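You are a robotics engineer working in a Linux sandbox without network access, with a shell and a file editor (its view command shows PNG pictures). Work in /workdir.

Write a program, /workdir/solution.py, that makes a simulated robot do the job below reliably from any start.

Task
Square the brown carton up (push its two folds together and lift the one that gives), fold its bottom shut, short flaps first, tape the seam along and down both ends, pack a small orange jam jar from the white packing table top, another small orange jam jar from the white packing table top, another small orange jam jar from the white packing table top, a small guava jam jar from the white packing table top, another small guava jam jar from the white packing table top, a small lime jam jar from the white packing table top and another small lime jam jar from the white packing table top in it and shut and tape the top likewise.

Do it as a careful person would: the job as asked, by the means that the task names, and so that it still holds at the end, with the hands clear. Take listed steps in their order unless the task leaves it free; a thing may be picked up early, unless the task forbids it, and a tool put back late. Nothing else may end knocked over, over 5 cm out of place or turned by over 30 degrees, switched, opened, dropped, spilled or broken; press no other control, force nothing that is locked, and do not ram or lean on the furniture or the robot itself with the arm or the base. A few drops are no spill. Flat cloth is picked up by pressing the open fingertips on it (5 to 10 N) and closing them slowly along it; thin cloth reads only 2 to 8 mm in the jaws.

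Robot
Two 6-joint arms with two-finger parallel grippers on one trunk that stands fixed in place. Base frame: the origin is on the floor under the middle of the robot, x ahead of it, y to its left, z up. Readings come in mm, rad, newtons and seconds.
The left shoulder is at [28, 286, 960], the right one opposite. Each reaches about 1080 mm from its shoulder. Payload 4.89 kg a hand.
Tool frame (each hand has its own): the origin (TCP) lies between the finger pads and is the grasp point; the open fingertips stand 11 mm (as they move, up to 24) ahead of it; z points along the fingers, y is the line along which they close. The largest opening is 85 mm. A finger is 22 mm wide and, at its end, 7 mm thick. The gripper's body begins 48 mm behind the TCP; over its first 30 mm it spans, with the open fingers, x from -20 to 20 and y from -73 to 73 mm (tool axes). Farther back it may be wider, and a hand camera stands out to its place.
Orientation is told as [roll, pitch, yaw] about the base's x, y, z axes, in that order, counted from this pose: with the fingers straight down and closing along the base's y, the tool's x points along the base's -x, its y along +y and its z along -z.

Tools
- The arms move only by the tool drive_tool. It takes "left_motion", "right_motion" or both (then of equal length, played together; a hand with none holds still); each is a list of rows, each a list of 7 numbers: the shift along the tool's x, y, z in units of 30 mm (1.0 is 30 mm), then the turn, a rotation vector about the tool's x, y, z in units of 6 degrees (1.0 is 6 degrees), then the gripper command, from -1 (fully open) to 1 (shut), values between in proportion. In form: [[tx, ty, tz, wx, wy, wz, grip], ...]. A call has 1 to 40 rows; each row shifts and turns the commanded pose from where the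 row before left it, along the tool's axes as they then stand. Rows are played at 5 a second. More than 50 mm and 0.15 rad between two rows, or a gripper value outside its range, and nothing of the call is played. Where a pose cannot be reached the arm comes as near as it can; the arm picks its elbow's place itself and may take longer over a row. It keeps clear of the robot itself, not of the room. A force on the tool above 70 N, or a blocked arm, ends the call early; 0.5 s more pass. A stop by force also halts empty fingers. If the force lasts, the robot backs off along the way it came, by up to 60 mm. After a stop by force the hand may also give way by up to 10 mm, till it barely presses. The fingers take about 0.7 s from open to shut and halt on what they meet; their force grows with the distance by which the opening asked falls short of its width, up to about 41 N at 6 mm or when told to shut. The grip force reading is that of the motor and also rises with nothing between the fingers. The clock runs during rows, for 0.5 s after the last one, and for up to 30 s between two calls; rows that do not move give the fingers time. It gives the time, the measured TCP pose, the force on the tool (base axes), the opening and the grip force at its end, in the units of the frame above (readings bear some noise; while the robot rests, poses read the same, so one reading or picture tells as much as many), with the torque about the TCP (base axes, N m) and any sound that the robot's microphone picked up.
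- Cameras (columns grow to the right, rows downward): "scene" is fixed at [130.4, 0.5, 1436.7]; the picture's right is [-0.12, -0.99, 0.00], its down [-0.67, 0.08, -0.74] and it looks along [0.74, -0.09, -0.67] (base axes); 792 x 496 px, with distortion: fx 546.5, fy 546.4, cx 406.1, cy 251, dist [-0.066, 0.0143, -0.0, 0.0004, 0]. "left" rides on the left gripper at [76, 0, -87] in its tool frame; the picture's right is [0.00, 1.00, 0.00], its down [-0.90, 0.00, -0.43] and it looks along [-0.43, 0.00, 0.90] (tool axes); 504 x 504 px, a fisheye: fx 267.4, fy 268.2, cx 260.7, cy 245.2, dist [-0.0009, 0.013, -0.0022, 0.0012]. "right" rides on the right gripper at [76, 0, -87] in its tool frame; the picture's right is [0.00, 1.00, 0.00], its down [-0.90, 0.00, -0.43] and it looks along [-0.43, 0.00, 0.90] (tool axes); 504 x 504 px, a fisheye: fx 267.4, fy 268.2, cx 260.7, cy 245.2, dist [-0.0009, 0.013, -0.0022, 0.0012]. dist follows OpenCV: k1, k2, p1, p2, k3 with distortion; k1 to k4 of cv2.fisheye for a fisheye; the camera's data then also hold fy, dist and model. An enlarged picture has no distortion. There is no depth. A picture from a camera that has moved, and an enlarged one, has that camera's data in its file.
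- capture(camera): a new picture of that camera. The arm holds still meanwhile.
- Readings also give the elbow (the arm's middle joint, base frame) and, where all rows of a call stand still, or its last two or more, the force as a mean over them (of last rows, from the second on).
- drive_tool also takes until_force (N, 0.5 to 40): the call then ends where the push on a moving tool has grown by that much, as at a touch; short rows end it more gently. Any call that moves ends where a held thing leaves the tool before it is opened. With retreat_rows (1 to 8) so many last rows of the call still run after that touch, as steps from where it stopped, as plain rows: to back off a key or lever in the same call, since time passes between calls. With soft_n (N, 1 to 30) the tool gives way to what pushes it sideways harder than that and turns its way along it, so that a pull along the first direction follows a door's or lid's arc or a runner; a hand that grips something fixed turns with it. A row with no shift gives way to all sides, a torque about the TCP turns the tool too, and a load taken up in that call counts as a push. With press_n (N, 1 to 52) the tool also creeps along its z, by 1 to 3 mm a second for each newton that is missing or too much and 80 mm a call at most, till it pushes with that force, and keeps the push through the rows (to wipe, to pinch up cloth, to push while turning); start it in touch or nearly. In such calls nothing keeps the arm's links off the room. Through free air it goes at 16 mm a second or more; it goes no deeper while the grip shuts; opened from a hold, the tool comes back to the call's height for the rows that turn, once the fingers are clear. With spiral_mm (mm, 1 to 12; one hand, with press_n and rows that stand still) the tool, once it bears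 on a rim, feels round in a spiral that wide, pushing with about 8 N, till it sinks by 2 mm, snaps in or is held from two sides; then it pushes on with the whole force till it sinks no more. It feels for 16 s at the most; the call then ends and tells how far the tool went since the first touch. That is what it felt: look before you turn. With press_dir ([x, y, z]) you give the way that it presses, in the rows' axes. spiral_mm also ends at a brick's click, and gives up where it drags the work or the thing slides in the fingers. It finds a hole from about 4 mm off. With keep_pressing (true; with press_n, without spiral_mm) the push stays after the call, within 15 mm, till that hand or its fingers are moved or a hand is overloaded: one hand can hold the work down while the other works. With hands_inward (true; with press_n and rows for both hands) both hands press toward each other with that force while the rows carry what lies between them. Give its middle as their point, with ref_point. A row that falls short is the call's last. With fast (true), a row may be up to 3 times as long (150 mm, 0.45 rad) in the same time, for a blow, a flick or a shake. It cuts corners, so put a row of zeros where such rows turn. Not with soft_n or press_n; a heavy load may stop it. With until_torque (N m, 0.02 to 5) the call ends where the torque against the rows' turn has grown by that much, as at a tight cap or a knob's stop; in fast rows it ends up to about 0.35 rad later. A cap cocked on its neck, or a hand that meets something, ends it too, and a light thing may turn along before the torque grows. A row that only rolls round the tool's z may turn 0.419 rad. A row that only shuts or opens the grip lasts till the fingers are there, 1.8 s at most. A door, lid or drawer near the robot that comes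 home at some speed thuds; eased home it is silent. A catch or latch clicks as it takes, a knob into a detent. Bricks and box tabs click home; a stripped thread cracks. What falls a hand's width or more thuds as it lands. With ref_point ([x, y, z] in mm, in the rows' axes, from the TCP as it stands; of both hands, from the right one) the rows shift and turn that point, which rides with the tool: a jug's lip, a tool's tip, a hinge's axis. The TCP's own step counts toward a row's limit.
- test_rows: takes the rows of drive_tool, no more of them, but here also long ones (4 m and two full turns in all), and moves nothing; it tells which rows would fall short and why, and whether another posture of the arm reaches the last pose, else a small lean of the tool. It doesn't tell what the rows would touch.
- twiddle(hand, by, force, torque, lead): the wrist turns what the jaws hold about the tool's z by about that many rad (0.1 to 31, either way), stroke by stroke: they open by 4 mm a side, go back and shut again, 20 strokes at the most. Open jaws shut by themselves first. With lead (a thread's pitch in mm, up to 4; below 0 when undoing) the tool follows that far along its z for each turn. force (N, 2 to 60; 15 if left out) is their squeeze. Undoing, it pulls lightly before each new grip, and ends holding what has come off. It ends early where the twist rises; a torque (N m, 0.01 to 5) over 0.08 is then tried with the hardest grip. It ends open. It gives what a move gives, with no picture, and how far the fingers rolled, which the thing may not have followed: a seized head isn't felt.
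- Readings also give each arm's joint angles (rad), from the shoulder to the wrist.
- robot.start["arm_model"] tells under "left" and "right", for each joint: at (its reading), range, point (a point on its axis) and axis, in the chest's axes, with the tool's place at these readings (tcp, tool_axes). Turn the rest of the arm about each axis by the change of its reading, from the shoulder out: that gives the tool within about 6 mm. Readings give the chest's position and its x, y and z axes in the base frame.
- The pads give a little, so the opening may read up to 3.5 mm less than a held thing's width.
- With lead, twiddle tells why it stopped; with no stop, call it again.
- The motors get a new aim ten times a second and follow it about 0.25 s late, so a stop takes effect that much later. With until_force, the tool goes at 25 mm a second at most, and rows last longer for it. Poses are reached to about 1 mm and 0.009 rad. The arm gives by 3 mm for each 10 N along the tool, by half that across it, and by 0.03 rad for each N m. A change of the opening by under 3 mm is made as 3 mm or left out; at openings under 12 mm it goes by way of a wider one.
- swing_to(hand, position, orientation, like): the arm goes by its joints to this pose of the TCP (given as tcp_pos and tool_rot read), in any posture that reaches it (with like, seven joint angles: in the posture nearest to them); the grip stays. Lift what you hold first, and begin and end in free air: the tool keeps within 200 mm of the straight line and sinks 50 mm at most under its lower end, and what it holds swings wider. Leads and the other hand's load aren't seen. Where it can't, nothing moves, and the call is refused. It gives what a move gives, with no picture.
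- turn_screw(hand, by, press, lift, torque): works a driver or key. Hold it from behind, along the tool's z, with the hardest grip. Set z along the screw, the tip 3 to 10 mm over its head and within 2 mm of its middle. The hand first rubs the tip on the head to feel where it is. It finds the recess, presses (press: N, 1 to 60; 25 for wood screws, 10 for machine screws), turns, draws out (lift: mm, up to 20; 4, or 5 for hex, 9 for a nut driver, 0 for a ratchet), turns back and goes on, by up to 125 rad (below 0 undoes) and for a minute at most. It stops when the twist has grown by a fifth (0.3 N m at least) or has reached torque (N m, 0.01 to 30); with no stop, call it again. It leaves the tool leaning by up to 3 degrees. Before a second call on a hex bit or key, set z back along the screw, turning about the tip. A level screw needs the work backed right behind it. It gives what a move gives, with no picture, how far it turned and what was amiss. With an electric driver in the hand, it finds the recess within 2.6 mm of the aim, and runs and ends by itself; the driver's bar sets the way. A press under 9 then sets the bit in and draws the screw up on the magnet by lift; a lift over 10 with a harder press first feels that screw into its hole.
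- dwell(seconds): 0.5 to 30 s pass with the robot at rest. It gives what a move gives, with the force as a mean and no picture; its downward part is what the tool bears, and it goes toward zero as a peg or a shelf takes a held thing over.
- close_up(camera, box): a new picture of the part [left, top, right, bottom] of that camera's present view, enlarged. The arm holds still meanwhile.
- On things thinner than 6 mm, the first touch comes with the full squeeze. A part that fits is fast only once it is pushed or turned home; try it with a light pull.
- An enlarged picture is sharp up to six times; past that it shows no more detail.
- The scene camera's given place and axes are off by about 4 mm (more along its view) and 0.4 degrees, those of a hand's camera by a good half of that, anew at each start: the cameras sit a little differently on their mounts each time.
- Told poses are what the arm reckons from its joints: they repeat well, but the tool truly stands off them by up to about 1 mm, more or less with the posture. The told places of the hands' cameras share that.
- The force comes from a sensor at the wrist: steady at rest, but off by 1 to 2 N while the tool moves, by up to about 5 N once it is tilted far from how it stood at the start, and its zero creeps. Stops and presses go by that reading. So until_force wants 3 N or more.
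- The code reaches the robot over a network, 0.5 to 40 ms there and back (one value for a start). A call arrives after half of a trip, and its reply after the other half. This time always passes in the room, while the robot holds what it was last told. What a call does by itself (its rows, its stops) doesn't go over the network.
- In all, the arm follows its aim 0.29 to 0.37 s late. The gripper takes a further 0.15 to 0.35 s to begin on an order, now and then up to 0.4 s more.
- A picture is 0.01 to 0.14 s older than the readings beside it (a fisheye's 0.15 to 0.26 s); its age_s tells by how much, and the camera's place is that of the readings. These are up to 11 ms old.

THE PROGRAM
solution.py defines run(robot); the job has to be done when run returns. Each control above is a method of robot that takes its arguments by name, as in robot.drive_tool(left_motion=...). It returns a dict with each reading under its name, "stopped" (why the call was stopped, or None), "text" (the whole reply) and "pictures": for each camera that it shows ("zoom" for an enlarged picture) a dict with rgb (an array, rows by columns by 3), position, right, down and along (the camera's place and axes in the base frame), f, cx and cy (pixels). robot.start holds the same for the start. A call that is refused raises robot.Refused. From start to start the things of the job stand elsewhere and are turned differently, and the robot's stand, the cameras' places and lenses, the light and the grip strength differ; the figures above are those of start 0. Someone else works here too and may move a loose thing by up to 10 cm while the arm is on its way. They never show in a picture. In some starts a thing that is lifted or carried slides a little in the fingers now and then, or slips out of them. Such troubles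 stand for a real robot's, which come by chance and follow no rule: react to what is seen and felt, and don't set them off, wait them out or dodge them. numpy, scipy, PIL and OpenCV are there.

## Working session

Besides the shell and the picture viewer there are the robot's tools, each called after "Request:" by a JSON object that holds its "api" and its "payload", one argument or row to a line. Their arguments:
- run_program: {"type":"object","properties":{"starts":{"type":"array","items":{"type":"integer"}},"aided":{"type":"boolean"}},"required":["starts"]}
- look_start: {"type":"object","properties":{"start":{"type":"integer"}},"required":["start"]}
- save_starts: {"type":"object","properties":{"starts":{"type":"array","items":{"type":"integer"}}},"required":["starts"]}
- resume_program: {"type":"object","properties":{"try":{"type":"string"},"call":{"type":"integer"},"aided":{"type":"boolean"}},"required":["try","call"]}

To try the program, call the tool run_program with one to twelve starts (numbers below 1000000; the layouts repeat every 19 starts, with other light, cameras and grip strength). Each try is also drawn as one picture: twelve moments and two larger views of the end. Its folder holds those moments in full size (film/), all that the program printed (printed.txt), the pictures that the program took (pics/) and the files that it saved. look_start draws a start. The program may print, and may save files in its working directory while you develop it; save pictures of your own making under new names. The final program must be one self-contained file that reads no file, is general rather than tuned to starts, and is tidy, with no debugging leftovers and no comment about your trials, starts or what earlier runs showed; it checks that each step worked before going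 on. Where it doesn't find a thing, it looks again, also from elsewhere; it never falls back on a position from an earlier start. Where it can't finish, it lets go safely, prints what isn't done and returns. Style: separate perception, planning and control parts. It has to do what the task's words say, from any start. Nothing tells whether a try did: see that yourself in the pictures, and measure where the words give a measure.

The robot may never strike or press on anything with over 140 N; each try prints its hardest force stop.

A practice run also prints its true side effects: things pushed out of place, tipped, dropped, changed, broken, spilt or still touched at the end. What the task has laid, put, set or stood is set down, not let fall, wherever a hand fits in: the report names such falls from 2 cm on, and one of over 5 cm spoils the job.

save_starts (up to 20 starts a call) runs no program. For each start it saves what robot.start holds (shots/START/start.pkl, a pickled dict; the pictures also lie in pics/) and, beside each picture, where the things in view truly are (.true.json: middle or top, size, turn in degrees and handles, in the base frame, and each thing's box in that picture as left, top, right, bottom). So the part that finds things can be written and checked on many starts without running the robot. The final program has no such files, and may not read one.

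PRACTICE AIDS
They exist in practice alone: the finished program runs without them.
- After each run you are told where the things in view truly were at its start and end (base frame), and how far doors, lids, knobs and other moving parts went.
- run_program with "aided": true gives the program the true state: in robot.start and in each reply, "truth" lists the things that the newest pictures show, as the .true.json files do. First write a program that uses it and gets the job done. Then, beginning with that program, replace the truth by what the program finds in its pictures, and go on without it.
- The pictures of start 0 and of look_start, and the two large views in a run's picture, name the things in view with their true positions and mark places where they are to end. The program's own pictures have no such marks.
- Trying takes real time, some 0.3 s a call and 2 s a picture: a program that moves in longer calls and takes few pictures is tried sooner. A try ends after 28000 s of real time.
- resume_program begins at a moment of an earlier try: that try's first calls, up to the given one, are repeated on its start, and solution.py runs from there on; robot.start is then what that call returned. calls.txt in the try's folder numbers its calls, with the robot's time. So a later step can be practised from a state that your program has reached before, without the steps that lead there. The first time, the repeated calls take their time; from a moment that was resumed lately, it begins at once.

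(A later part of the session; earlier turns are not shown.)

```bash
cd /workdir && cat src/p7_job.py
```

```text
# ----------------------------------------------------------------------------
# The job: its steps, each with its check
# ----------------------------------------------------------------------------

class Job:
    TRIES = 4
    FIRM, VAGUE = (1.0, 1, 1, 1, 1), (8.0, 12, 12, 12, 12)     # how well the corner and the upper flaps are known

    def __init__(self, hands):
        self.hands, self.room = hands, Room(hands.chest())
        self.scene, self.mover, self.layout = Scene(hands, self.room), Mover(hands, self.room), Layout(self.room)
        self.outcomes = []            # how the carton may be left if the step at hand breaks off
        self.gun_home = None          # where the gun belongs, for as long as it is away from there
        self.kind = self.grip = None  # the kind of the jar taken last; the grip on it, or on the gun
        self.strips = 0

    def steps(self):
        return [('find the things', self.survey),
                ('square the carton up', self.square),
                ('stand the carton bottom up', self.stand),
                ('fold the bottom shut and tape it', self.close),
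                ('turn the carton over', self.turn_over),
                ('open the top flaps', self.spread),
                *[(f'pack jar {i + 1} ({kind})', functools.partial(self.pack, kind, slot))
                  for i, (kind, slot) in enumerate(zip(JAR_ORDER, JAR_SLOTS))],
                ('fold the top shut and tape it', self.close),
                ('leave the tape gun in its place', self.tidy)]

    def persist(self, step):
        """Do a step; after a mishap, get the hands free, look how things stand and do it again."""
        self.outcomes, self.strips = [], 0
        for attempt in range(self.TRIES + 1):
            try:
                if attempt and step != self.survey:
                    self.let_go()
                    self.observe(self.scene.carton, *self.outcomes, loose=self.VAGUE)
                return step()
            except Trouble as trouble:
                if attempt == self.TRIES:
                    raise
                self.report(trouble)

    def report(self, trouble):
        print(f'Trying again, as {trouble}.')

    def let_go(self):
        """Put down what the hands hold, and draw them back."""
        hands = self.hands
        if 'left' in hands.held and not hands.held['left']:
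            hands.move({'left': shift(z=-40) @ hands.aim('left')}, until_force=6)
            hands.release('left', 40)
        self.mover.withdraw()
        if 'left' in hands.held:
            self.return_gun()
        if 'right' in hands.held:
            self.set_aside()

    # Looking

    def survey(self):
        """Find the table from high up, then the things on it; its height by touch, and how the cameras sit."""
        scene = self.scene
        views = self.find_table()
        scene.survey(views, 20)
        for left, right, roll in (((260, 180), (620, 190), 120), ((150, 200), (500, 200), -240)):
            views += self.look({'left': vec(*left, 0), 'right': vec(*right, 30)}, roll=roll)
            scene.survey(views, 20)
        scene.reframe(shift(z=self.feel_table(barest_spots(views))), views)
        views = scene.calibrate(views, scene.survey(views, 0.01))
        doubts = scene.survey(views, 0.01)
        for left, right in (((350, 200), (650, 280)), ((120, 120), (560, 100)), ((200, 300), (450, 300))):
            if doubts:
                views = views[-2:] + self.look({'left': vec(*left, 0), 'right': vec(*right, 30)})
                doubts = scene.survey(views, 0.01)
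        if doubts:
            raise Trouble(f'these are not found: {", ".join(doubts)}')

    def look(self, targets, **how):
        """Views of these points, one from each hand that is named."""
        self.mover.look(targets, **how)
        return [self.scene.view(h) for h in targets]

    def find_table(self):
        """Returns the views in which it was found."""
        scene, hands = self.scene, self.hands
        scene.start_afresh()
        views = [scene.view(camera) for camera in ('scene', *HANDS)]
        hands.move({h: shift(z=max(350 - hands.aim(h)[2, 3], 0)) @ hands.aim(h) for h in HANDS})
        for left, right in (((680, 150), (620, -330)), ((550, 400), (700, -100)), ((600, -100), (450, -550))):
            views += self.look({'left': vec(*left, 0), 'right': vec(*right, 0)}, distance=500)
            if scene.find_table(views):
                return views
        raise Trouble('the packing table is not found')

    def feel_table(self, spots):
        """The height of the table's top."""
        plan = self.mover.begin([plan for h in HANDS for plan in feel_plans(h, spots)], 'feel the table')
        if not self.hands.play(plan, 'lower', 'touch'):
            raise Trouble('the table is not felt')
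        (hand,) = plan.gaps
        height = self.hands.pose(hand)[2, 3] - tip_length(self.hands.gap(hand))
        self.hands.play(plan, 'leave')
        return height

    def observe(self, *guesses, loose=FIRM, free=HANDS):
        """Look at the carton with the hands that are free, from elsewhere too if it is like none of the guesses."""
        guesses, views = guesses or [self.scene.carton], []
        self.scene.update(carton=guesses[0])
        self.room.solids['carton'] = [solid for guess in guesses for solid in guess.solids()]
        for off in ((0, 0, 0), (60, 60, 60), (-60, -40, 100)):
            views += self.look(dict.fromkeys(free, guesses[0].middle[:3, 3] + off))
            if self.scene.see_carton(views, guesses, loose):
                self.scene.see_jars(views)
                return views
        raise Trouble('the carton is not found as it should be')

    def approach(self, plans, what):
        """Bring the hands to the start of a step on the carton; if it has been moved meanwhile, plan anew."""
        doubted = None
        for _ in range(self.TRIES):
            place, plan = self.scene.carton.place, self.mover.begin(plans(self.scene.carton), what)
            if self.scene.carton_stayed([self.scene.view(camera) for camera in (*plan.gaps, 'scene')]):
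                return plan
            if doubted is not None and apart(doubted, place) < 6:
                return plan
            doubted = place
            self.observe()
        raise Trouble('the carton does not stay in its place')

    # Squaring and standing the carton

    def square(self):
        hands = self.hands
        if self.scene.carton.corner > 70:
            return
        if self.scene.carton.corner < 12:
            self.slide_clear()
        plan = self.approach(lambda carton: square_plans(carton.place, carton.corner), 'square the carton')
        flat, slack = self.scene.carton, 0.0
        hands.play(plan, 'lower', 'beside')
        if flat.corner < 12:
            if not hands.play(plan, 'touch'):
                raise Trouble('the folds are not felt')
            slack = (inv(flat.place) @ (plan.notes['on'] - hands.aim('right')))[0, 3]
        squared = flat.but(place=plan.notes['end'], corner=84)
        self.outcomes = [squared, flat.but(corner=15), flat.but(place=blend(flat.place, squared.place, 0.5), corner=35)]
        hands.play(square_plan(flat.place, flat.corner, plan.notes['spins'], slack), 'push', 'open', 'bend', 'leave')
        self.observe(squared, loose=(8, 2, 2, 2, 2))
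        if self.scene.carton.corner <= 70:
            raise Trouble('the carton does not stay open')

    def slide_clear(self):
        """Slide the flat carton to where the hands have room at both its folds."""
        goal, margin = self.layout.squaring_place(self.scene.carton.place)
        if goal is None:
            raise Trouble('there is no room to square the carton')
        for _ in range(self.TRIES):
            if self.room.best(square_plans(self.scene.carton.place))[1] > margin - 4:
                return
            self.hands.play(self.approach(lambda carton: slide_plans(carton.place, goal), 'slide the carton'))
            self.observe(self.scene.carton.but(place=goal))

    def stand(self):
        hands, carton = self.hands, self.scene.carton
        place, _ = self.layout.bottom_place(carton.lying, carton.corner, self.scene.gun)
        if place is None:
            raise Trouble('there is no room to fold the bottom')
        if carton.pitch is not None and apart(carton.place, place) < 20:
            return
        plan = self.approach(lambda c: self.layout.standing(c.lying, place, c.corner)[:1], 'stand the carton')
        hands.play(plan, 'reach')
        if not hands.take('left', (1, 9)):
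            hands.release('left', 50)
            raise Trouble('the flap is not in the hand')
        standing, midway = Carton(place, 0, STANDING_CORNER), blend(carton.place, place, 0.5)
        self.outcomes = [standing, standing.but(place=midway), carton.but(place=midway), carton.but(place=place)]
        hands.play(plan, 'turn', 'set')
        hands.release('left', 40)
        hands.play(plan, 'leave')
        self.observe(standing, loose=(5, 3, 3, 3, 3))
        if apart(self.scene.carton.place, place) > 40:
            raise Trouble('the carton does not stand where it should')

    # Folding and taping

    def close(self):
        """Fold the upper flaps and tape them; a strip that does not look or sound whole gets another over it."""
        carton = self.scene.carton
        self.outcomes = [carton.but(upper=upper) for upper in (
            (60, 60, *carton.upper[2:]), (70, 70, carton.upper[2], 45), (75, 75, 45, 45), SHUT)]
        if self.scene.gun is None:
            self.find_gun()
        holder = self.fold()
        top = self.scene.carton.top
        self.take_gun(self.layout.gun_grip(top, self.scene.gun, holder))
        sounded_right = self.lay_tape(top, holder)
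        self.strips += 1
        self.hands.play(holder, 'leave')
        self.return_gun()
        views = self.observe(loose=(1, 1, 1, 4, 4))
        if min(self.scene.carton.upper[2:]) < 80:
            raise Trouble('the flaps do not stay shut')
        top = self.scene.carton.top
        ends = {h: apply(top, vec(side * OUTSIDE[0], 0, -20)) for h, side in zip(HANDS, (1, -1))}
        views += self.look(ends, sources={h: 2 * end - top[:3, 3] for h, end in ends.items()})
        if self.strips < 3 and not shows_tape(views, top) or self.strips < 2 and not sounded_right:
            raise Trouble('the tape does not run from end to end')

    def fold(self):
        """Fold the upper flaps, the short ones first; the right hand stays on the long ones. Returns its plan."""
        hands, mover, scene = self.hands, self.mover, self.scene
        opened = max(0.0, -min(scene.carton.upper)) if scene.carton.lower == SHUT else 0.0
        short = None
        if min(scene.carton.upper[2:]) < 20:
            short = self.approach(lambda carton: short_flap_plans(carton.top, opened), 'fold the short flaps')
            hands.play(short, 'lower', 'fold', 'bridge', 'leave')
            self.observe(scene.carton.but(upper=(97, 97, *scene.carton.upper[2:])), loose=(3, 1, 1, 4, 4), free=['left'])
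        left = mover.begin(left_flap_plans(scene.carton.top, opened), 'fold the left flap', bool(short))
        hands.play(left, 'lower', 'fold', 'press')
        if short:
            hands.play(short, 'release')
        scene.update(carton=scene.carton.but(upper=(90, 90, scene.carton.upper[2], 90)))
        holder = mover.begin(right_flap_plans(scene.carton.top, opened), 'fold the right flap', True)
        hands.play(holder, 'lower', 'fold', 'hold')
        hands.play(left, 'leave')
        self.observe(scene.carton.but(upper=SHUT, corner=89), loose=(2, 1, 1, 1, 1), free=['left'])
        return holder

    def find_gun(self):
        """Look for the gun: round where it was last known, then round where it lay at first."""
        scene = self.scene
        last = shift(*self.hands.lost.pop('left')[:2]) if 'left' in self.hands.lost else scene.gun
        for guess in filter(lambda g: g is not None, (last, self.gun_home, shift(150, 200), shift(330, 200))):
            if scene.see_gun(self.look({'left': guess[:3, 3]}), guess, (160, 160, 180)):
                return
        raise Trouble('the gun is not found')

    def take_gun(self, grip):
        hands, mover, scene = self.hands, self.mover, self.scene
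        for _ in range(self.TRIES):
            expected = scene.gun
            mover.begin([gun_plan(expected, grip)], 'take the gun', True)
            if not scene.see_gun([scene.view('left')], expected):
                self.find_gun()
            elif apart(scene.gun, expected) < 15:
                plan = gun_plan(scene.gun, grip)
                hands.move(plan.start)
                if not hands.play(plan, 'reach') and hands.take('left', (19, 26), carried(grip, GUN_PARTS)):
                    self.gun_home, self.grip = scene.gun if self.gun_home is None else self.gun_home, grip
                    scene.update(gun=None)
                    hands.play(plan, 'lift')
                    return
                hands.release('left', 55)
                hands.move(plan.start)
        raise Trouble('the gun is not in the hand')

    def measure_gun(self):
        """Find how the gun sits in the hand now."""
        grip, sure = find_gun_in_hand(self.scene.view('left'), self.hands.pose('left'), self.grip)
        if sure >= self.scene.SURE:
            self.grip, self.hands.held['left'] = grip, carried(grip, GUN_PARTS)
        return sure >= self.scene.SURE

    def return_gun(self):
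        hands, home = self.hands, self.gun_home
        self.mover.travel({'left': shift(z=60) @ home @ self.grip})
        self.measure_gun()
        hands.move({'left': [shift(z=60) @ home @ self.grip, shift(z=14) @ home @ self.grip]}, speed=80)
        hands.move({'left': shift(z=-8) @ home @ self.grip}, speed=15, until_force=3)
        hands.release('left', 55)
        self.scene.update(gun=home)
        hands.move({'left': hands.aim('left') @ shift(z=-90)})
        if self.scene.see_gun([self.scene.view('left')], home) and apart(self.scene.gun, home) < 30:
            self.gun_home = None

    def tidy(self):
        """Take the gun to its place once more, unless it has been seen there."""
        if self.gun_home is not None:
            self.find_gun()
        if self.gun_home is not None and apart(self.scene.gun, self.gun_home) > 30:
            self.take_gun(self.room.best(gun_plan(self.scene.gun, grip) for grip in GUN_GRIPS)[0].notes['grip'])
            self.return_gun()
            if self.gun_home is not None:
                raise Trouble('the gun does not lie in its place')

    def lay_tape(self, top, holder):
        """One strip from the near wall to the far one; tells whether it was heard to stick on both and to be cut."""
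        hands = self.hands
        hands.play(self.mover.begin([tape_plan(top, drooped(self.grip, 3)).until('near')], 'tape', True), 'back')
        if not self.measure_gun():
            raise Trouble('the gun does not sit well in the hand')
        hands.play(tape_plan(top, self.grip), 'near')
        free, hands.heard = hands.force('left'), ''
        inward = self.press_roller(top, 'on', free)
        hands.play(tape_plan(inward @ top, self.grip), 'up')
        began = hands.heard.count('rip') > 1
        top = self.press_roller(inward @ top, 'top', free) @ top
        hands.play(tape_plan(inward @ top, self.grip), 'join')
        hands.play(holder, 'aside')
        hands.play(tape_plan(top, self.grip), 'along', 'over')
        hands.heard = ''
        plan = tape_plan(self.press_roller(top, 'round', hands.force('left')) @ top, self.grip)
        hands.play(plan, 'down')
        for tilt in CUT_TILTS:
            if 'snap' not in hands.heard:
                hands.play(plan, f'cut {tilt}')
        hands.play(plan, 'leave')
        return began and 'rip' in hands.heard and 'snap' in hands.heard

    def press_roller(self, top, stroke, free):
        """Set the roller's push on one face right by feel; returns the shift of top with which the plans give that push.

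        The push grows until the tape is heard to stick, but not once the gun begins to pry the jaws open."""
        hands, (tilt, normal, wanted) = self.hands, ROLLER_PUSHES[stroke]
        outward, gap, depth, most = top[:3, :3] @ (normal[0], 0, normal[1]), hands.gap('left'), 0.0, wanted + 1.5
        for attempt in range(self.TRIES + 1):
            hands.play(tape_plan(pose(-depth * outward) @ top, self.grip), stroke)
            lack, stuck = wanted - (hands.force('left') - free) @ outward, 'rip' in hands.heard
            if not stuck and lack < 0.6:
                lack += most - wanted
            if attempt == self.TRIES or lack > -1.5 and (lack < 0.6 + 0.5 * stuck or hands.gap('left') > gap + 1):
                break
            depth += np.clip(lack * (roller_give(tilt, normal) @ normal), -4, 4)
        return pose(-depth * outward)

    # Turning the carton over and opening its top

    def turn_over(self):
        goal, _ = self.layout.top_place(self.scene.gun, [place for _, place in self.scene.jars])
        if goal is None:
            raise Trouble('there is no room to pack the carton')
        for _ in range(2 * self.TRIES):
            carton = self.scene.carton
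            if carton.lower == SHUT and apart(carton.place, goal) < 15:
                return
            carry = self.layout.turning(carton.place, 180 if carton.lower == SHUT else carton.pitch, goal)
            if carry is None:
                break
            plan = self.approach(lambda c: self.layout.carrying(Carry(c.place, carry.goal, carry.pitches))[:1], 'carry the carton')
            pitch, midway = carry.pitches[1], blend(carry.start, carry.goal, 0.5)
            after = Carton(carry.goal, lower=SHUT) if abs(pitch) == 180 else Carton(carry.goal, pitch, upper=SHUT)
            self.outcomes = [after, after.but(place=midway), carton.but(place=midway)]
            self.hands.play(plan)
            self.observe(after)
        raise Trouble('there is no room to turn the carton over')

    def spread(self):
        for pair in SPREAD_PAIRS:
            def narrow():
                return max(angle for flap, angle in zip(FLAPS, self.scene.carton.upper) if flap in pair) > -35

            if narrow():
                upper = [-SPREAD_REST if flap in pair else angle for flap, angle in zip(FLAPS, self.scene.carton.upper)]
                self.hands.play(self.approach(lambda carton: spread_plans(carton.top, pair), 'open the top flaps'))
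                self.outcomes = [self.scene.carton.but(upper=tuple(upper))]
                self.observe(*self.outcomes, loose=(1, 8, 8, 8, 8))
            if narrow():
                raise Trouble('the top flaps do not stay open')

    # Packing

    def pack(self, kind, slot):
        hands, scene = self.hands, self.scene
        if 'right' in hands.lost and not self.retrieve():
            return
        self.take_jar(kind)
        if self.grip[2, 2] > -0.99:
            self.take_jar(kind, self.set_aside())
        self.grip = JAR_UPRIGHT
        self.mover.begin(pack_plans(scene.carton.top, slot), 'pack a jar')
        self.observe(loose=(1, 4, 4, 4, 4), free=['left'])
        self.measure_jar()
        plan = self.mover.begin(pack_plans(scene.carton.top, slot, self.grip), 'pack a jar')
        self.set_down(plan)
        foot = plan.notes['foot'][:3, 3]
        if not scene.shows_jar(scene.view('right'), foot):
            hands.lost['right'] = foot
            raise Trouble('the jar is not seen in its place')

    def take_jar(self, kind, near=None):
        """Take a standing jar of this kind, the one nearest to near if that is given."""
        hands, mover, scene = self.hands, self.mover, self.scene
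        sought = itertools.cycle(((620, 190), (450, 280), (680, 330), (300, 200), (560, 80)))
        missed = []
        for _ in range(3 * self.TRIES):
            source = self.room.arms['right'].place if near is None else near
            places = sorted((p for k, p in scene.jars if k == kind), key=lambda p: np.linalg.norm(p - source))
            places = [p for p in places if sum(np.linalg.norm(p - m) < 12 for m in missed) < 2]
            if not places:
                self.look_for_jars(vec(*next(sought), 30))
                continue
            place, plan, margin = self.layout.easiest_pick(places if near is None else places[:1], [p for _, p in scene.jars],
                                                           heading(hands.aim('right') @ turn(DOWN)))
            if margin < mover.LEAST:
                raise Trouble('there is no room to take a jar')
            mover.begin([plan.until('start')], 'take a jar')
            seen = [p for k, p in scene.see_jars([scene.view('right')]) if k == kind and np.linalg.norm(p - place) < 12]
            scene.forget(place)
            if seen:
                plan = pick_plan(shift(*seen[0]), **plan.notes)
                if self.room.margin(plan) < min(margin - 3, -2):
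                    scene.update(jars=scene.jars + [(kind, seen[0])])
                    continue
                if self.pick(kind, plan):
                    return
            missed.append(place)
            self.look_for_jars(place)
        raise Trouble(f'no {kind} jar could be taken')

    def look_for_jars(self, target):
        self.scene.see_jars(self.look({'right': target}))

    def pick(self, kind, plan):
        """Tells whether the jar is in the hand."""
        hands = self.hands
        hands.move(plan.start)
        if not hands.play(plan, 'reach') and hands.take('right', (36, 45), jar_parts(plan.notes['grip'])):
            self.kind, self.grip = kind, plan.notes['grip']
            hands.play(plan, 'lift')
            return True
        hands.release('right', 64)
        hands.move(plan.start)
        return False

    def measure_jar(self):
        """Find where the upright jar hangs in the hand now."""
        grip, sure = find_jar_in_hand(self.scene.view('right'), self.hands.pose('right'), JAR_UPRIGHT)
        if sure >= self.scene.SURE and grip[2, 2] > -cos(10):
            self.grip = grip
            raise Trouble('the jar has turned in the hand')
        if sure >= self.scene.SURE:
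            self.grip = shift(*(20 * UP - apply(JAR_UPRIGHT @ inv(grip), 20 * UP))) @ JAR_UPRIGHT

    def set_down(self, plan):
        """Lower the held jar and let go of it, unless it meets something on the way."""
        hands = self.hands
        hands.play(plan, 'lower', 'set')
        if hands.pose('right')[2, 3] > plan.notes['at'][2, 3] + 12:
            hands.move(plan.start)
            raise Trouble('the jar has met something')
        hands.release('right', 49)
        hands.play(plan, 'leave')

    def set_aside(self):
        """Put the held jar on a free spot of the table, standing if that can be done; returns the spot."""
        plan = self.mover.begin(self.layout.jar_spot(self.grip, self.hands.aim('right')[:3, 3]), 'set a jar aside')
        self.set_down(plan)
        foot = plan.notes['foot']
        if foot[2, 2] > 0.5:
            self.scene.update(jars=self.scene.jars + [(self.kind, foot[:3, 3])])
        else:
            self.hands.lost['right'] = foot[:3, 3]
        return foot[:3, 3]

    def retrieve(self):
        """Find the jar that has left the hand and have it stand on the table; tells False if it is in the carton."""
        hands, mover, scene = self.hands, self.mover, self.scene
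        for _ in range(self.TRIES):
            foot = self.find_lost_jar(hands.lost['right'] * (1, 1, 0))
            if foot is None or foot[2, 2] > 0.5:
                del hands.lost['right']
                scene.update(jars=scene.jars + ([] if foot is None else [(self.kind, foot[:3, 3])]))
                return foot is not None
            hands.lost['right'] = foot[:3, 3]
            righting = self.room.best(lying_pick_plans(foot, RIGHTING))[1] > 0
            grip = mover.begin(lying_pick_plans(foot, RIGHTING + RELAYING * (not righting)), 'take a lying jar').notes['grip']
            seen = scene.see_loose_jar(scene.view('right'), foot[:3, 3], 70)
            foot = foot if seen is None else seen
            if np.linalg.norm((foot @ grip - hands.aim('right') @ shift(z=70)) * (50, 50, 50, 1)) < 25:
                if self.pick(self.kind, pick_plan(foot, grip)):
                    del hands.lost['right']
                    self.set_aside()
                if 'right' not in hands.lost:
                    return True
        raise Trouble('the jar that slipped could not be stood up')

    def find_lost_jar(self, near):
        """The frame of its foot; None if it left the hand over the carton and is nowhere on the table."""
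        scene = self.scene
        over = (np.abs(apply(inv(scene.carton.place), near)[:2]) < OUTSIDE).all()
        scene.forget(near)
        for target, reach in ((near, 130), (vec(600, 200, 0), 230), (vec(350, 200, 0), 230)):
            foot = scene.see_loose_jar(*self.look({'right': target}), target, reach)
            if foot is not None:
                return foot
        if not over:
            raise Trouble('the jar that slipped is not found')
        return None


def run(robot):
    job = Job(Hands(robot))
    steps = job.steps()
    for i, (_, step) in enumerate(steps):
        try:
            job.persist(step)
        except Exception as trouble:
                job.let_go()
            print(f'Given up, as {trouble}. Not done: {"; ".join(name for name, _ in steps[i:])}.')
            return
    print('The carton is packed and taped.')
```

```bash
cd /workdir && cat src/p5c_scene.py src/p6_control.py src/p6b_mover.py
```

```text
# ----------------------------------------------------------------------------
# Perception: what is known of the things on the table
# ----------------------------------------------------------------------------

def distinct(jars):
    """These jars, less each that stands where an earlier one does."""
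    kept = []
    for jar in jars:
        if all(np.linalg.norm(jar[1] - place) > 1.8 * LID_RADIUS for _, place in kept):
            kept.append(jar)
    return kept


class Scene:
    """Takes pictures, keeps the things' places, and with them the room's obstacles."""

    SURE = 0.5

    def __init__(self, hands, room):
        self.hands, self.room = hands, room
        self.whites = {camera: white_tint(picture) for camera, picture in hands.robot.start['pictures'].items()}
        self.mounts = dict.fromkeys(self.whites, np.eye(4))
        self.leaflet = self.gun = self.carton = None
        self.jars = []

    def view(self, camera):
        """A camera's new picture, with the arms left out."""
        picture = self.hands.call('capture', camera=camera)['pictures'][camera]
        view = View(camera, picture, self.hands.frame, self.whites[camera]).changed(mount=self.mounts[camera])
        for h, arm in self.room.arms.items():
            ends, radii = arm.capsules(arm.joints([self.hands.pose(h)])[0], self.hands.gap(h))
            parts = [8, 11, 12] if h == camera else slice(None)
            view = view.without(zip(ends[0, parts], radii[parts] + (4 if h == camera else 8)))
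        return view

    def reframe(self, frame, views=()):
        """Make frame, given in the present work frame, the work frame."""
        self.hands.frame = self.hands.frame @ frame
        self.room.place_robot(self.hands.chest())
        for view in views:
            view.pose = inv(frame) @ view.pose

    def start_afresh(self):
        """Know nothing: the work frame is the base's, at about the height of a table."""
        self.reframe(inv(self.hands.frame))
        self.reframe(shift(z=self.hands.chest()[2, 3] - 220))
        self.mounts = dict.fromkeys(self.whites, np.eye(4))
        self.room.solids = {'unknown': unknown_solids()}

    def update(self, **things):
        self.__dict__.update(things)
        self.room.solids = {'table': table_solids(), 'around': surroundings(), 'leaflet': leaflet_solids(self.leaflet),
                            'carton': self.carton.solids(), 'gun': [] if self.gun is None else gun_solids(self.gun),
                            'jars': jar_solids([place for _, place in self.jars])}

    def find_table(self, views):
        """Make the table's frame the work frame; tells whether it was found."""
        frame, sure = find_table(views)
        if sure >= self.SURE:
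            self.reframe(frame, views)
        return sure >= self.SURE

    def survey(self, views, loose):
        """Find everything afresh, with the table's height known to about loose; returns what is still in doubt."""
        frame, table = fit_table(views, loose)
        self.reframe(frame, views)
        leaflet, drawn = find_leaflet(views)
        close = [view for view in views if view.fisheye]
        carton, flat = find_carton(close, Carton(pose((300, 180, 0)), None, 2), (1.5, 1, 1, 1, 1), (170, 130, 45))
        gun, red = find_gun(close, pose((150, 200, 0), rz(90)), (150, 150, 90))
        self.update(leaflet=leaflet, carton=carton, gun=gun, jars=[])
        self.see_jars(close[-4:])
        doubts = [name for name, sure in dict(table=table, leaflet=drawn, carton=flat, gun=red).items() if sure < self.SURE]
        return doubts + ['jars'] * (len(self.jars) < len(JAR_ORDER))

    def calibrate(self, views, doubts):
        """Find how the cameras sit on their mounts, from the things that were found in these views beyond doubt."""
        shapes = dict(gun=gun_shape(self.gun), carton=carton_shape(self.carton, (1.5, 1, 1, 1, 1)))
        shapes = [table_shape(0, 0.01)] + [shape for name, shape in shapes.items() if name not in doubts]
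        self.mounts = fit_mounts(views, shapes + [lid_shape(place) for _, place in self.jars])
        return [view.changed(mount=self.mounts[view.camera]) for view in views]

    def see_carton(self, views, guesses, loose):
        """Find the carton, which should be about like one of the guesses; tells whether it was found."""
        carton, sure = max((find_carton(views, guess, loose) for guess in guesses), key=lambda f: f[1])
        if sure >= self.SURE:
            self.update(carton=carton)
        return sure >= self.SURE

    def see_gun(self, views, guess, reach=(130, 130, 60)):
        gun, sure = find_gun(views, guess, reach)
        if sure >= self.SURE:
            self.update(gun=gun)
        return sure >= self.SURE

    def carton_stayed(self, views):
        carton, sure = fit_carton(views, self.carton, (1, 2, 2, 2, 2))
        return sure >= self.SURE and apart(carton.place, self.carton.place) < 10

    def bare(self, view, level):
        """The view less what the leaflet and the carton hide of the plane at this level, and less the gun."""
        slope = pose(R=rx(np.degrees(np.arctan2(LEAFLET_SLOPE[2], LEAFLET_SLOPE[1]))))
        view = view.without(boxes=[(self.leaflet @ slope @ shift(y=150), (210, 150, 1)),
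                                   *[(frame, vec(*half) + 3) for frame, half in self.carton.panels()]], level=level)
        return view if self.gun is None else view.without(boxes=[(self.gun @ shift(0, 0, 29), (158, 66, 30))])

    def see_loose_jar(self, view, near, reach):
        """The frame of the foot of a jar near there that is not one of the known ones, or None."""
        view = self.bare(view, 0).without([((place + 5 * UP, place + 45 * UP), 27) for _, place in self.jars])
        foot, sure = find_loose_jar(view, near, reach)
        return foot if sure >= 0.6 else None

    @staticmethod
    def shows_jar(view, foot):
        """Whether a jar stands about there."""
        return bool(find_jars(view, foot[:2] - 16, foot[:2] + 16, foot[2]))

    def forget(self, place):
        self.update(jars=[jar for jar in self.jars if np.linalg.norm(jar[1] - place) > LID_RADIUS])

    def see_jars(self, views):
        """Note the jars that show on the table, and forget those that plainly have gone; returns the former."""
        views = [self.bare(view, JAR_HEIGHT) for view in views]
        found = [(view, *jar) for view in views for jar in find_jars(view, (30, 15), (TABLE_SIZE[0] - 10, 450))]
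        hidden = []
        for kind, place in self.jars:
            rim = circle(place + JAR_HEIGHT * UP, LID_RADIUS, 12)[:, 0]
            plain = [view for view in views if view.close_to(place) and (view.kind(view.project(rim)) != HIDDEN).all()]
            found += [(view, kind, there) for view in plain for there, sure in [fit_lid(view, place)]
                      if sure > 0.7 and lid_kind(view, there) in (kind, None) and np.linalg.norm(there - place) < 6]
            hidden += [(kind, place)] * (not plain)
        found = [jar[1:] for jar in sorted(found, key=lambda jar: np.linalg.norm(jar[0].place - jar[2]))
                 if min(solid.distance(jar[2] + 10 * UP) for solid in self.room.solids['carton']) > 5]
        self.update(jars=distinct(found + hidden))
        return distinct(found)


# ----------------------------------------------------------------------------
# Control: rows for the two arms
# ----------------------------------------------------------------------------

class Stopped(Trouble):
    """A motion ended before its last row."""


class Dropped(Trouble):
    """A held thing has left the hand."""


class Hands:
    """Drives both arms; poses are given in the work frame."""

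    RATE, LONGEST, WIDEST, MOST_ROWS = 5.0, 48.0, 0.145, 40

    def __init__(self, robot):
        self.robot, self.reply, self.frame = robot, robot.start, np.eye(4)
        self.command = {h: self.measured(h) for h in HANDS}
        self.opening = dict.fromkeys(HANDS, 85.0)
        self.held, self.lost, self.heard = {}, {}, ''          # the shape of what a hand holds; where it lost a thing

    def measured(self, hand):
        turned = Rotation.from_euler('xyz', self.reply[hand + '_tool_rot']).as_matrix()
        return pose(self.reply[hand + '_tcp_pos'], turned @ DOWN)

    def pose(self, hand):
        return inv(self.frame) @ self.measured(hand)

    def aim(self, hand):
        return inv(self.frame) @ self.command[hand]

    def force(self, hand):
        return self.frame[:3, :3].T @ self.reply[hand + '_contact_force']

    def gap(self, hand):
        return self.reply[hand + '_finger_gap']

    def chest(self):
        return inv(self.frame) @ pose(self.reply['chest position'], np.transpose(self.reply['chest axes']))

    def call(self, control, **arguments):
        try:
            reply = getattr(self.robot, control)(**arguments)
        except self.robot.Refused as refusal:
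            raise Stopped(f'a call was refused ({refusal})') from refusal
        if 'left_tcp_pos' in reply:
            self.reply = reply
        self.heard += ' '.join(line for line in reply['text'].splitlines() if line.startswith('heard'))
        return reply

    def settle(self, hands):
        """In free air a hand stands where it was sent; if not, the account of its aim is set right."""
        for h in hands:
            if np.linalg.norm((self.measured(h) - self.command[h]) * (100, 100, 100, 1)) > 2.5:
                self.command[h] = self.measured(h)

    def grip(self, gaps, rows=1):
        self.opening.update(gaps)
        self.call('drive_tool', **{h + '_motion': [self.row(h, np.eye(4))] * rows for h in gaps})

    def take(self, hand, widths, parts=()):
        """Shut the fingers; tells whether they hold something between these widths."""
        self.grip({hand: 0}, 2)
        if widths[0] < self.gap(hand) < widths[1]:
            self.held[hand] = parts
        return hand in self.held

    def release(self, hand, gap):
        self.held.pop(hand, None)
        self.grip({hand: gap}, 2)

    def drop(self, hand):
        del self.held[hand]
        self.lost[hand] = self.pose(hand)[:3, 3]
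        raise Dropped(f'the {hand} hand has lost what it held')

    def row(self, hand, step):
        grip = float(np.clip(1 - 2 * self.opening[hand] / 85, -1, 1))
        return [*map(float, step[:3, 3] / 30), *map(float, np.degrees(rotvec(step[:3, :3])) / 6), grip]

    def length(self, a, b, speed, spin):
        """How many rows the step from pose a to pose b takes."""
        return max(np.linalg.norm(a[:3, 3] - b[:3, 3]) / min(speed / self.RATE, self.LONGEST),
                   np.linalg.norm(rotvec(a[:3, :3].T @ b[:3, :3])) / min(np.radians(spin) / self.RATE, self.WIDEST))

    def move(self, paths, speed=150.0, spin=40.0, rest=0, guard=None, **options):
        """Go through the waypoints, all hands in step; tells whether a touch that was asked for ended it.

        With guard, nothing is to be touched: a push of so many newtons stops the hands."""
        if guard and self.move(paths, speed, spin, rest, until_force=guard):
            raise Stopped('a hand has met something')
        if guard:
            return False
        paths = {h: np.reshape(p, (-1, 4, 4)) for h, p in paths.items()}
        rows = {h: [self.aim(h)] for h in paths}
        for i in range(max(map(len, paths.values()))):
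            steps = {h: (rows[h][-1], p[min(i, len(p) - 1)]) for h, p in paths.items()}
            count = max(1, int(np.ceil(max(self.length(a, b, speed, spin) for a, b in steps.values()) - 1e-6)))
            for h, (a, b) in steps.items():
                rows[h] += [blend(a, b, (j + 1) / count) for j in range(count)]
        return self.drive({h: r + [r[-1]] * rest for h, r in rows.items()}, **options)

    def follow(self, paths, speed=240.0, spin=42.0):
        """Run along finely sampled paths in as few rows as the pace allows."""
        count = len(next(iter(paths.values())))
        at = np.cumsum([0] + [1e-6 + max(self.length(p[i], p[i + 1], speed, spin) for p in paths.values())
                              for i in range(count - 1)])
        marks = np.interp(np.linspace(0, at[-1], int(at[-1] / 0.97) + 2)[1:], at, np.arange(count))
        index = np.minimum(marks.astype(int), count - 2)
        self.move({h: [blend(p[i], p[i + 1], m - i) for i, m in zip(index, marks)] for h, p in paths.items()}, speed, spin, 2)

    def drive(self, poses, **options):
        count = len(next(iter(poses.values()))) - 1
        for first in range(0, count, self.MOST_ROWS):
            last = min(first + self.MOST_ROWS, count)
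            rows = {h + '_motion': [self.row(h, inv(p[i]) @ p[i + 1]) for i in range(first, last)] for h, p in poses.items()}
            reply = self.call('drive_tool', **rows, **options)
            stopped = reply['stopped'] or 'a pose was out of reach' * ('out of reach' in reply['text'])
            touched = 'until_force' in options and 'as was asked' in stopped
            if stopped:
                self.command = {h: self.measured(h) for h in HANDS}
            for h, p in poses.items():
                if touched or not stopped:
                    self.command[h] = self.frame @ (self.nearest(p[first:last + 1], self.pose(h)) if touched else p[last])
            for h in self.held:
                if self.gap(h) < 1 or f'({h} hand): the held thing left' in stopped:
                    self.drop(h)
            if touched:
                return True
            if 'the held thing left' in stopped:
                done = first + int(re.search(r'row (\d+)', stopped)[1])
                return self.move({h: p[done:] for h, p in poses.items()}, 240, 42, **options)
            if stopped:
                raise Stopped(stopped)
        return False

    @staticmethod
    def nearest(poses, reached):
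        """The pose on a path that lies nearest to the one reached."""
        line = [blend(a, b, s) for a, b in zip(poses, poses[1:]) for s in np.linspace(0, 1, 11)]
        return min(line, key=lambda M: np.linalg.norm((M - reached) * (60, 60, 60, 1)))

    def reaches(self, plan):
        """Whether the robot itself finds the plan's poses in reach from here."""
        count = len(next(iter(plan.frames.values())))
        index = np.unique(np.linspace(0, count - 1, self.MOST_ROWS).round().astype(int))
        rows = {h + '_motion': [self.row(h, inv(a) @ b) for a, b in zip([self.aim(h), *p[index]], p[index])]
                for h, p in plan.frames.items()}
        return 'fall short' not in self.call('test_rows', **rows)['text']

    def play(self, plan, *names):
        """Play a plan's strokes of these names, or all after its start."""
        touched = False
        for name, paths, pace in plan.strokes[1:]:
            if name in names or not names:
                touched = self.move(paths, **pace)
        return touched


# ----------------------------------------------------------------------------
# Control: moving through free air
# ----------------------------------------------------------------------------

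class Mover:
    """Chooses among a step's variants and brings the hands to their start."""

    LEAST = -6.0

    def __init__(self, hands, room):
        self.hands, self.room = hands, room

    def joints(self, hand, at=None):
        return self.room.arms[hand].joints([self.hands.aim(hand) if at is None else at])[0][0]

    def others(self):
        return {h: (self.joints(h), self.hands.gap(h)) for h in HANDS}

    def choose(self, plans, what, busy=False):
        """The best variant; a hand that has no part in it makes way, unless it is busy."""
        plan, margin = self.room.best(plans, others=self.others())
        if margin < self.room.AMPLE and not busy and len(plan.gaps) == 1:
            alone, free = self.room.best(plans)
            if free > margin + 1:
                self.make_way(alone)
                plan, margin = self.room.best(plans, others=self.others())
        if margin < self.LEAST:
            raise Trouble(f'there is no room to {what}')
        return plan

    def park(self, hand, joints):
        joints = np.r_[joints[:5], self.joints(hand)[5] / 2][None]
        if self.room.margins({hand: joints}, {hand: 85}, self.hands.held, (), self.others())[0] < 0:
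            raise Stopped('there is no room to park a hand')
        self.travel({hand: self.room.arms[hand].chain(joints)[0][0]})

    def make_way(self, plan):
        """Park the hand that has no part in this plan clear of it; if the other one bars its way, that goes first."""
        idle = OTHER[next(iter(plan.gaps))]
        parked = self.room.parking(plan)[0] if len(plan.gaps) == 1 else Arm.PARKINGS[1]
        try:
            self.park(idle, parked)
        except Stopped:
            self.park(OTHER[idle], Arm.PARKINGS[2])
            self.park(idle, parked)

    def travel(self, poses, gaps=None):
        """Go to these poses through free air, and set the openings on the way; if stopped, go by another way."""
        gaps = gaps or {}
        widest = {h: max(self.hands.gap(h), gaps.get(h, 0)) for h in HANDS}
        for attempt in range(3):
            start, goal = {h: self.joints(h) for h in poses}, {h: self.joints(h, M) for h, M in poses.items()}
            way = Route(self.room, start, goal, widest, self.hands.held, self.others()).find(attempt)
            if way is None:
                break
            self.hands.opening.update(gaps)
            with contextlib.suppress(Stopped):
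                self.hands.follow({h: [*self.room.arms[h].chain(way[:-1, i])[0], poses[h]] for i, h in enumerate(poses)})
                return self.hands.settle(poses)
        raise Stopped('there is no free way for the arms')

    def withdraw(self):
        """After a mishap: draw both hands back from whatever they were at, as far as nothing is in the way."""
        for h in HANDS:
            if self.room.margins({h: self.joints(h)[None]}, {h: self.hands.gap(h)}, self.hands.held)[0] < 20:
                back = self.hands.pose(h) @ shift(z=-30)
                with contextlib.suppress(Stopped):
                    self.hands.move({h: [shift(z=8) @ back, shift(z=70) @ back]}, guard=12)

    def begin(self, plans, what, busy=False):
        """Bring the hands to the start of the best variant that is in reach, and return it."""
        plans, cleared = list(plans), busy
        for _ in range(min(len(plans), 4)):
            plan = self.choose(plans, what, busy)
            gaps = {h: gap for h, gap in plan.gaps.items() if h not in self.hands.held}
            with contextlib.suppress(Stopped):
                try:
                    self.travel(plan.start, gaps)
                except Stopped:
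                    if cleared:
                        raise
                    cleared = True
                    self.make_way(plan)
                    self.travel(plan.start, gaps)
                if self.hands.reaches(plan):
                    return plan
            plans.remove(plan)
        raise Trouble(f'the arms do not reach to {what}')

    def look(self, targets, roll=0, distance=340.0, sources=None):
        """Bring these hands to where their cameras see these points, rolled by about that much from now.

        Each looks from the side of its own shoulder, or of its point in sources."""
        sources = sources or {h: arm.place for h, arm in self.room.arms.items()}
        poses, others = {}, {h: state for h, state in self.others().items() if h not in targets}
        for h, target in targets.items():
            plans = look_plans(h, target, sources[h], self.hands.aim(h) @ turn(rz(roll)), distance)
            for plan in plans:
                plan.held = self.hands.held
            plan, margin = self.room.best(plans, others=others)
            if margin > 0:
                poses[h] = plan.start[h]
                others = {**others, h: (self.joints(h, poses[h]), 85)}
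        if poses:
            with contextlib.suppress(Stopped):
                self.travel(poses)
```

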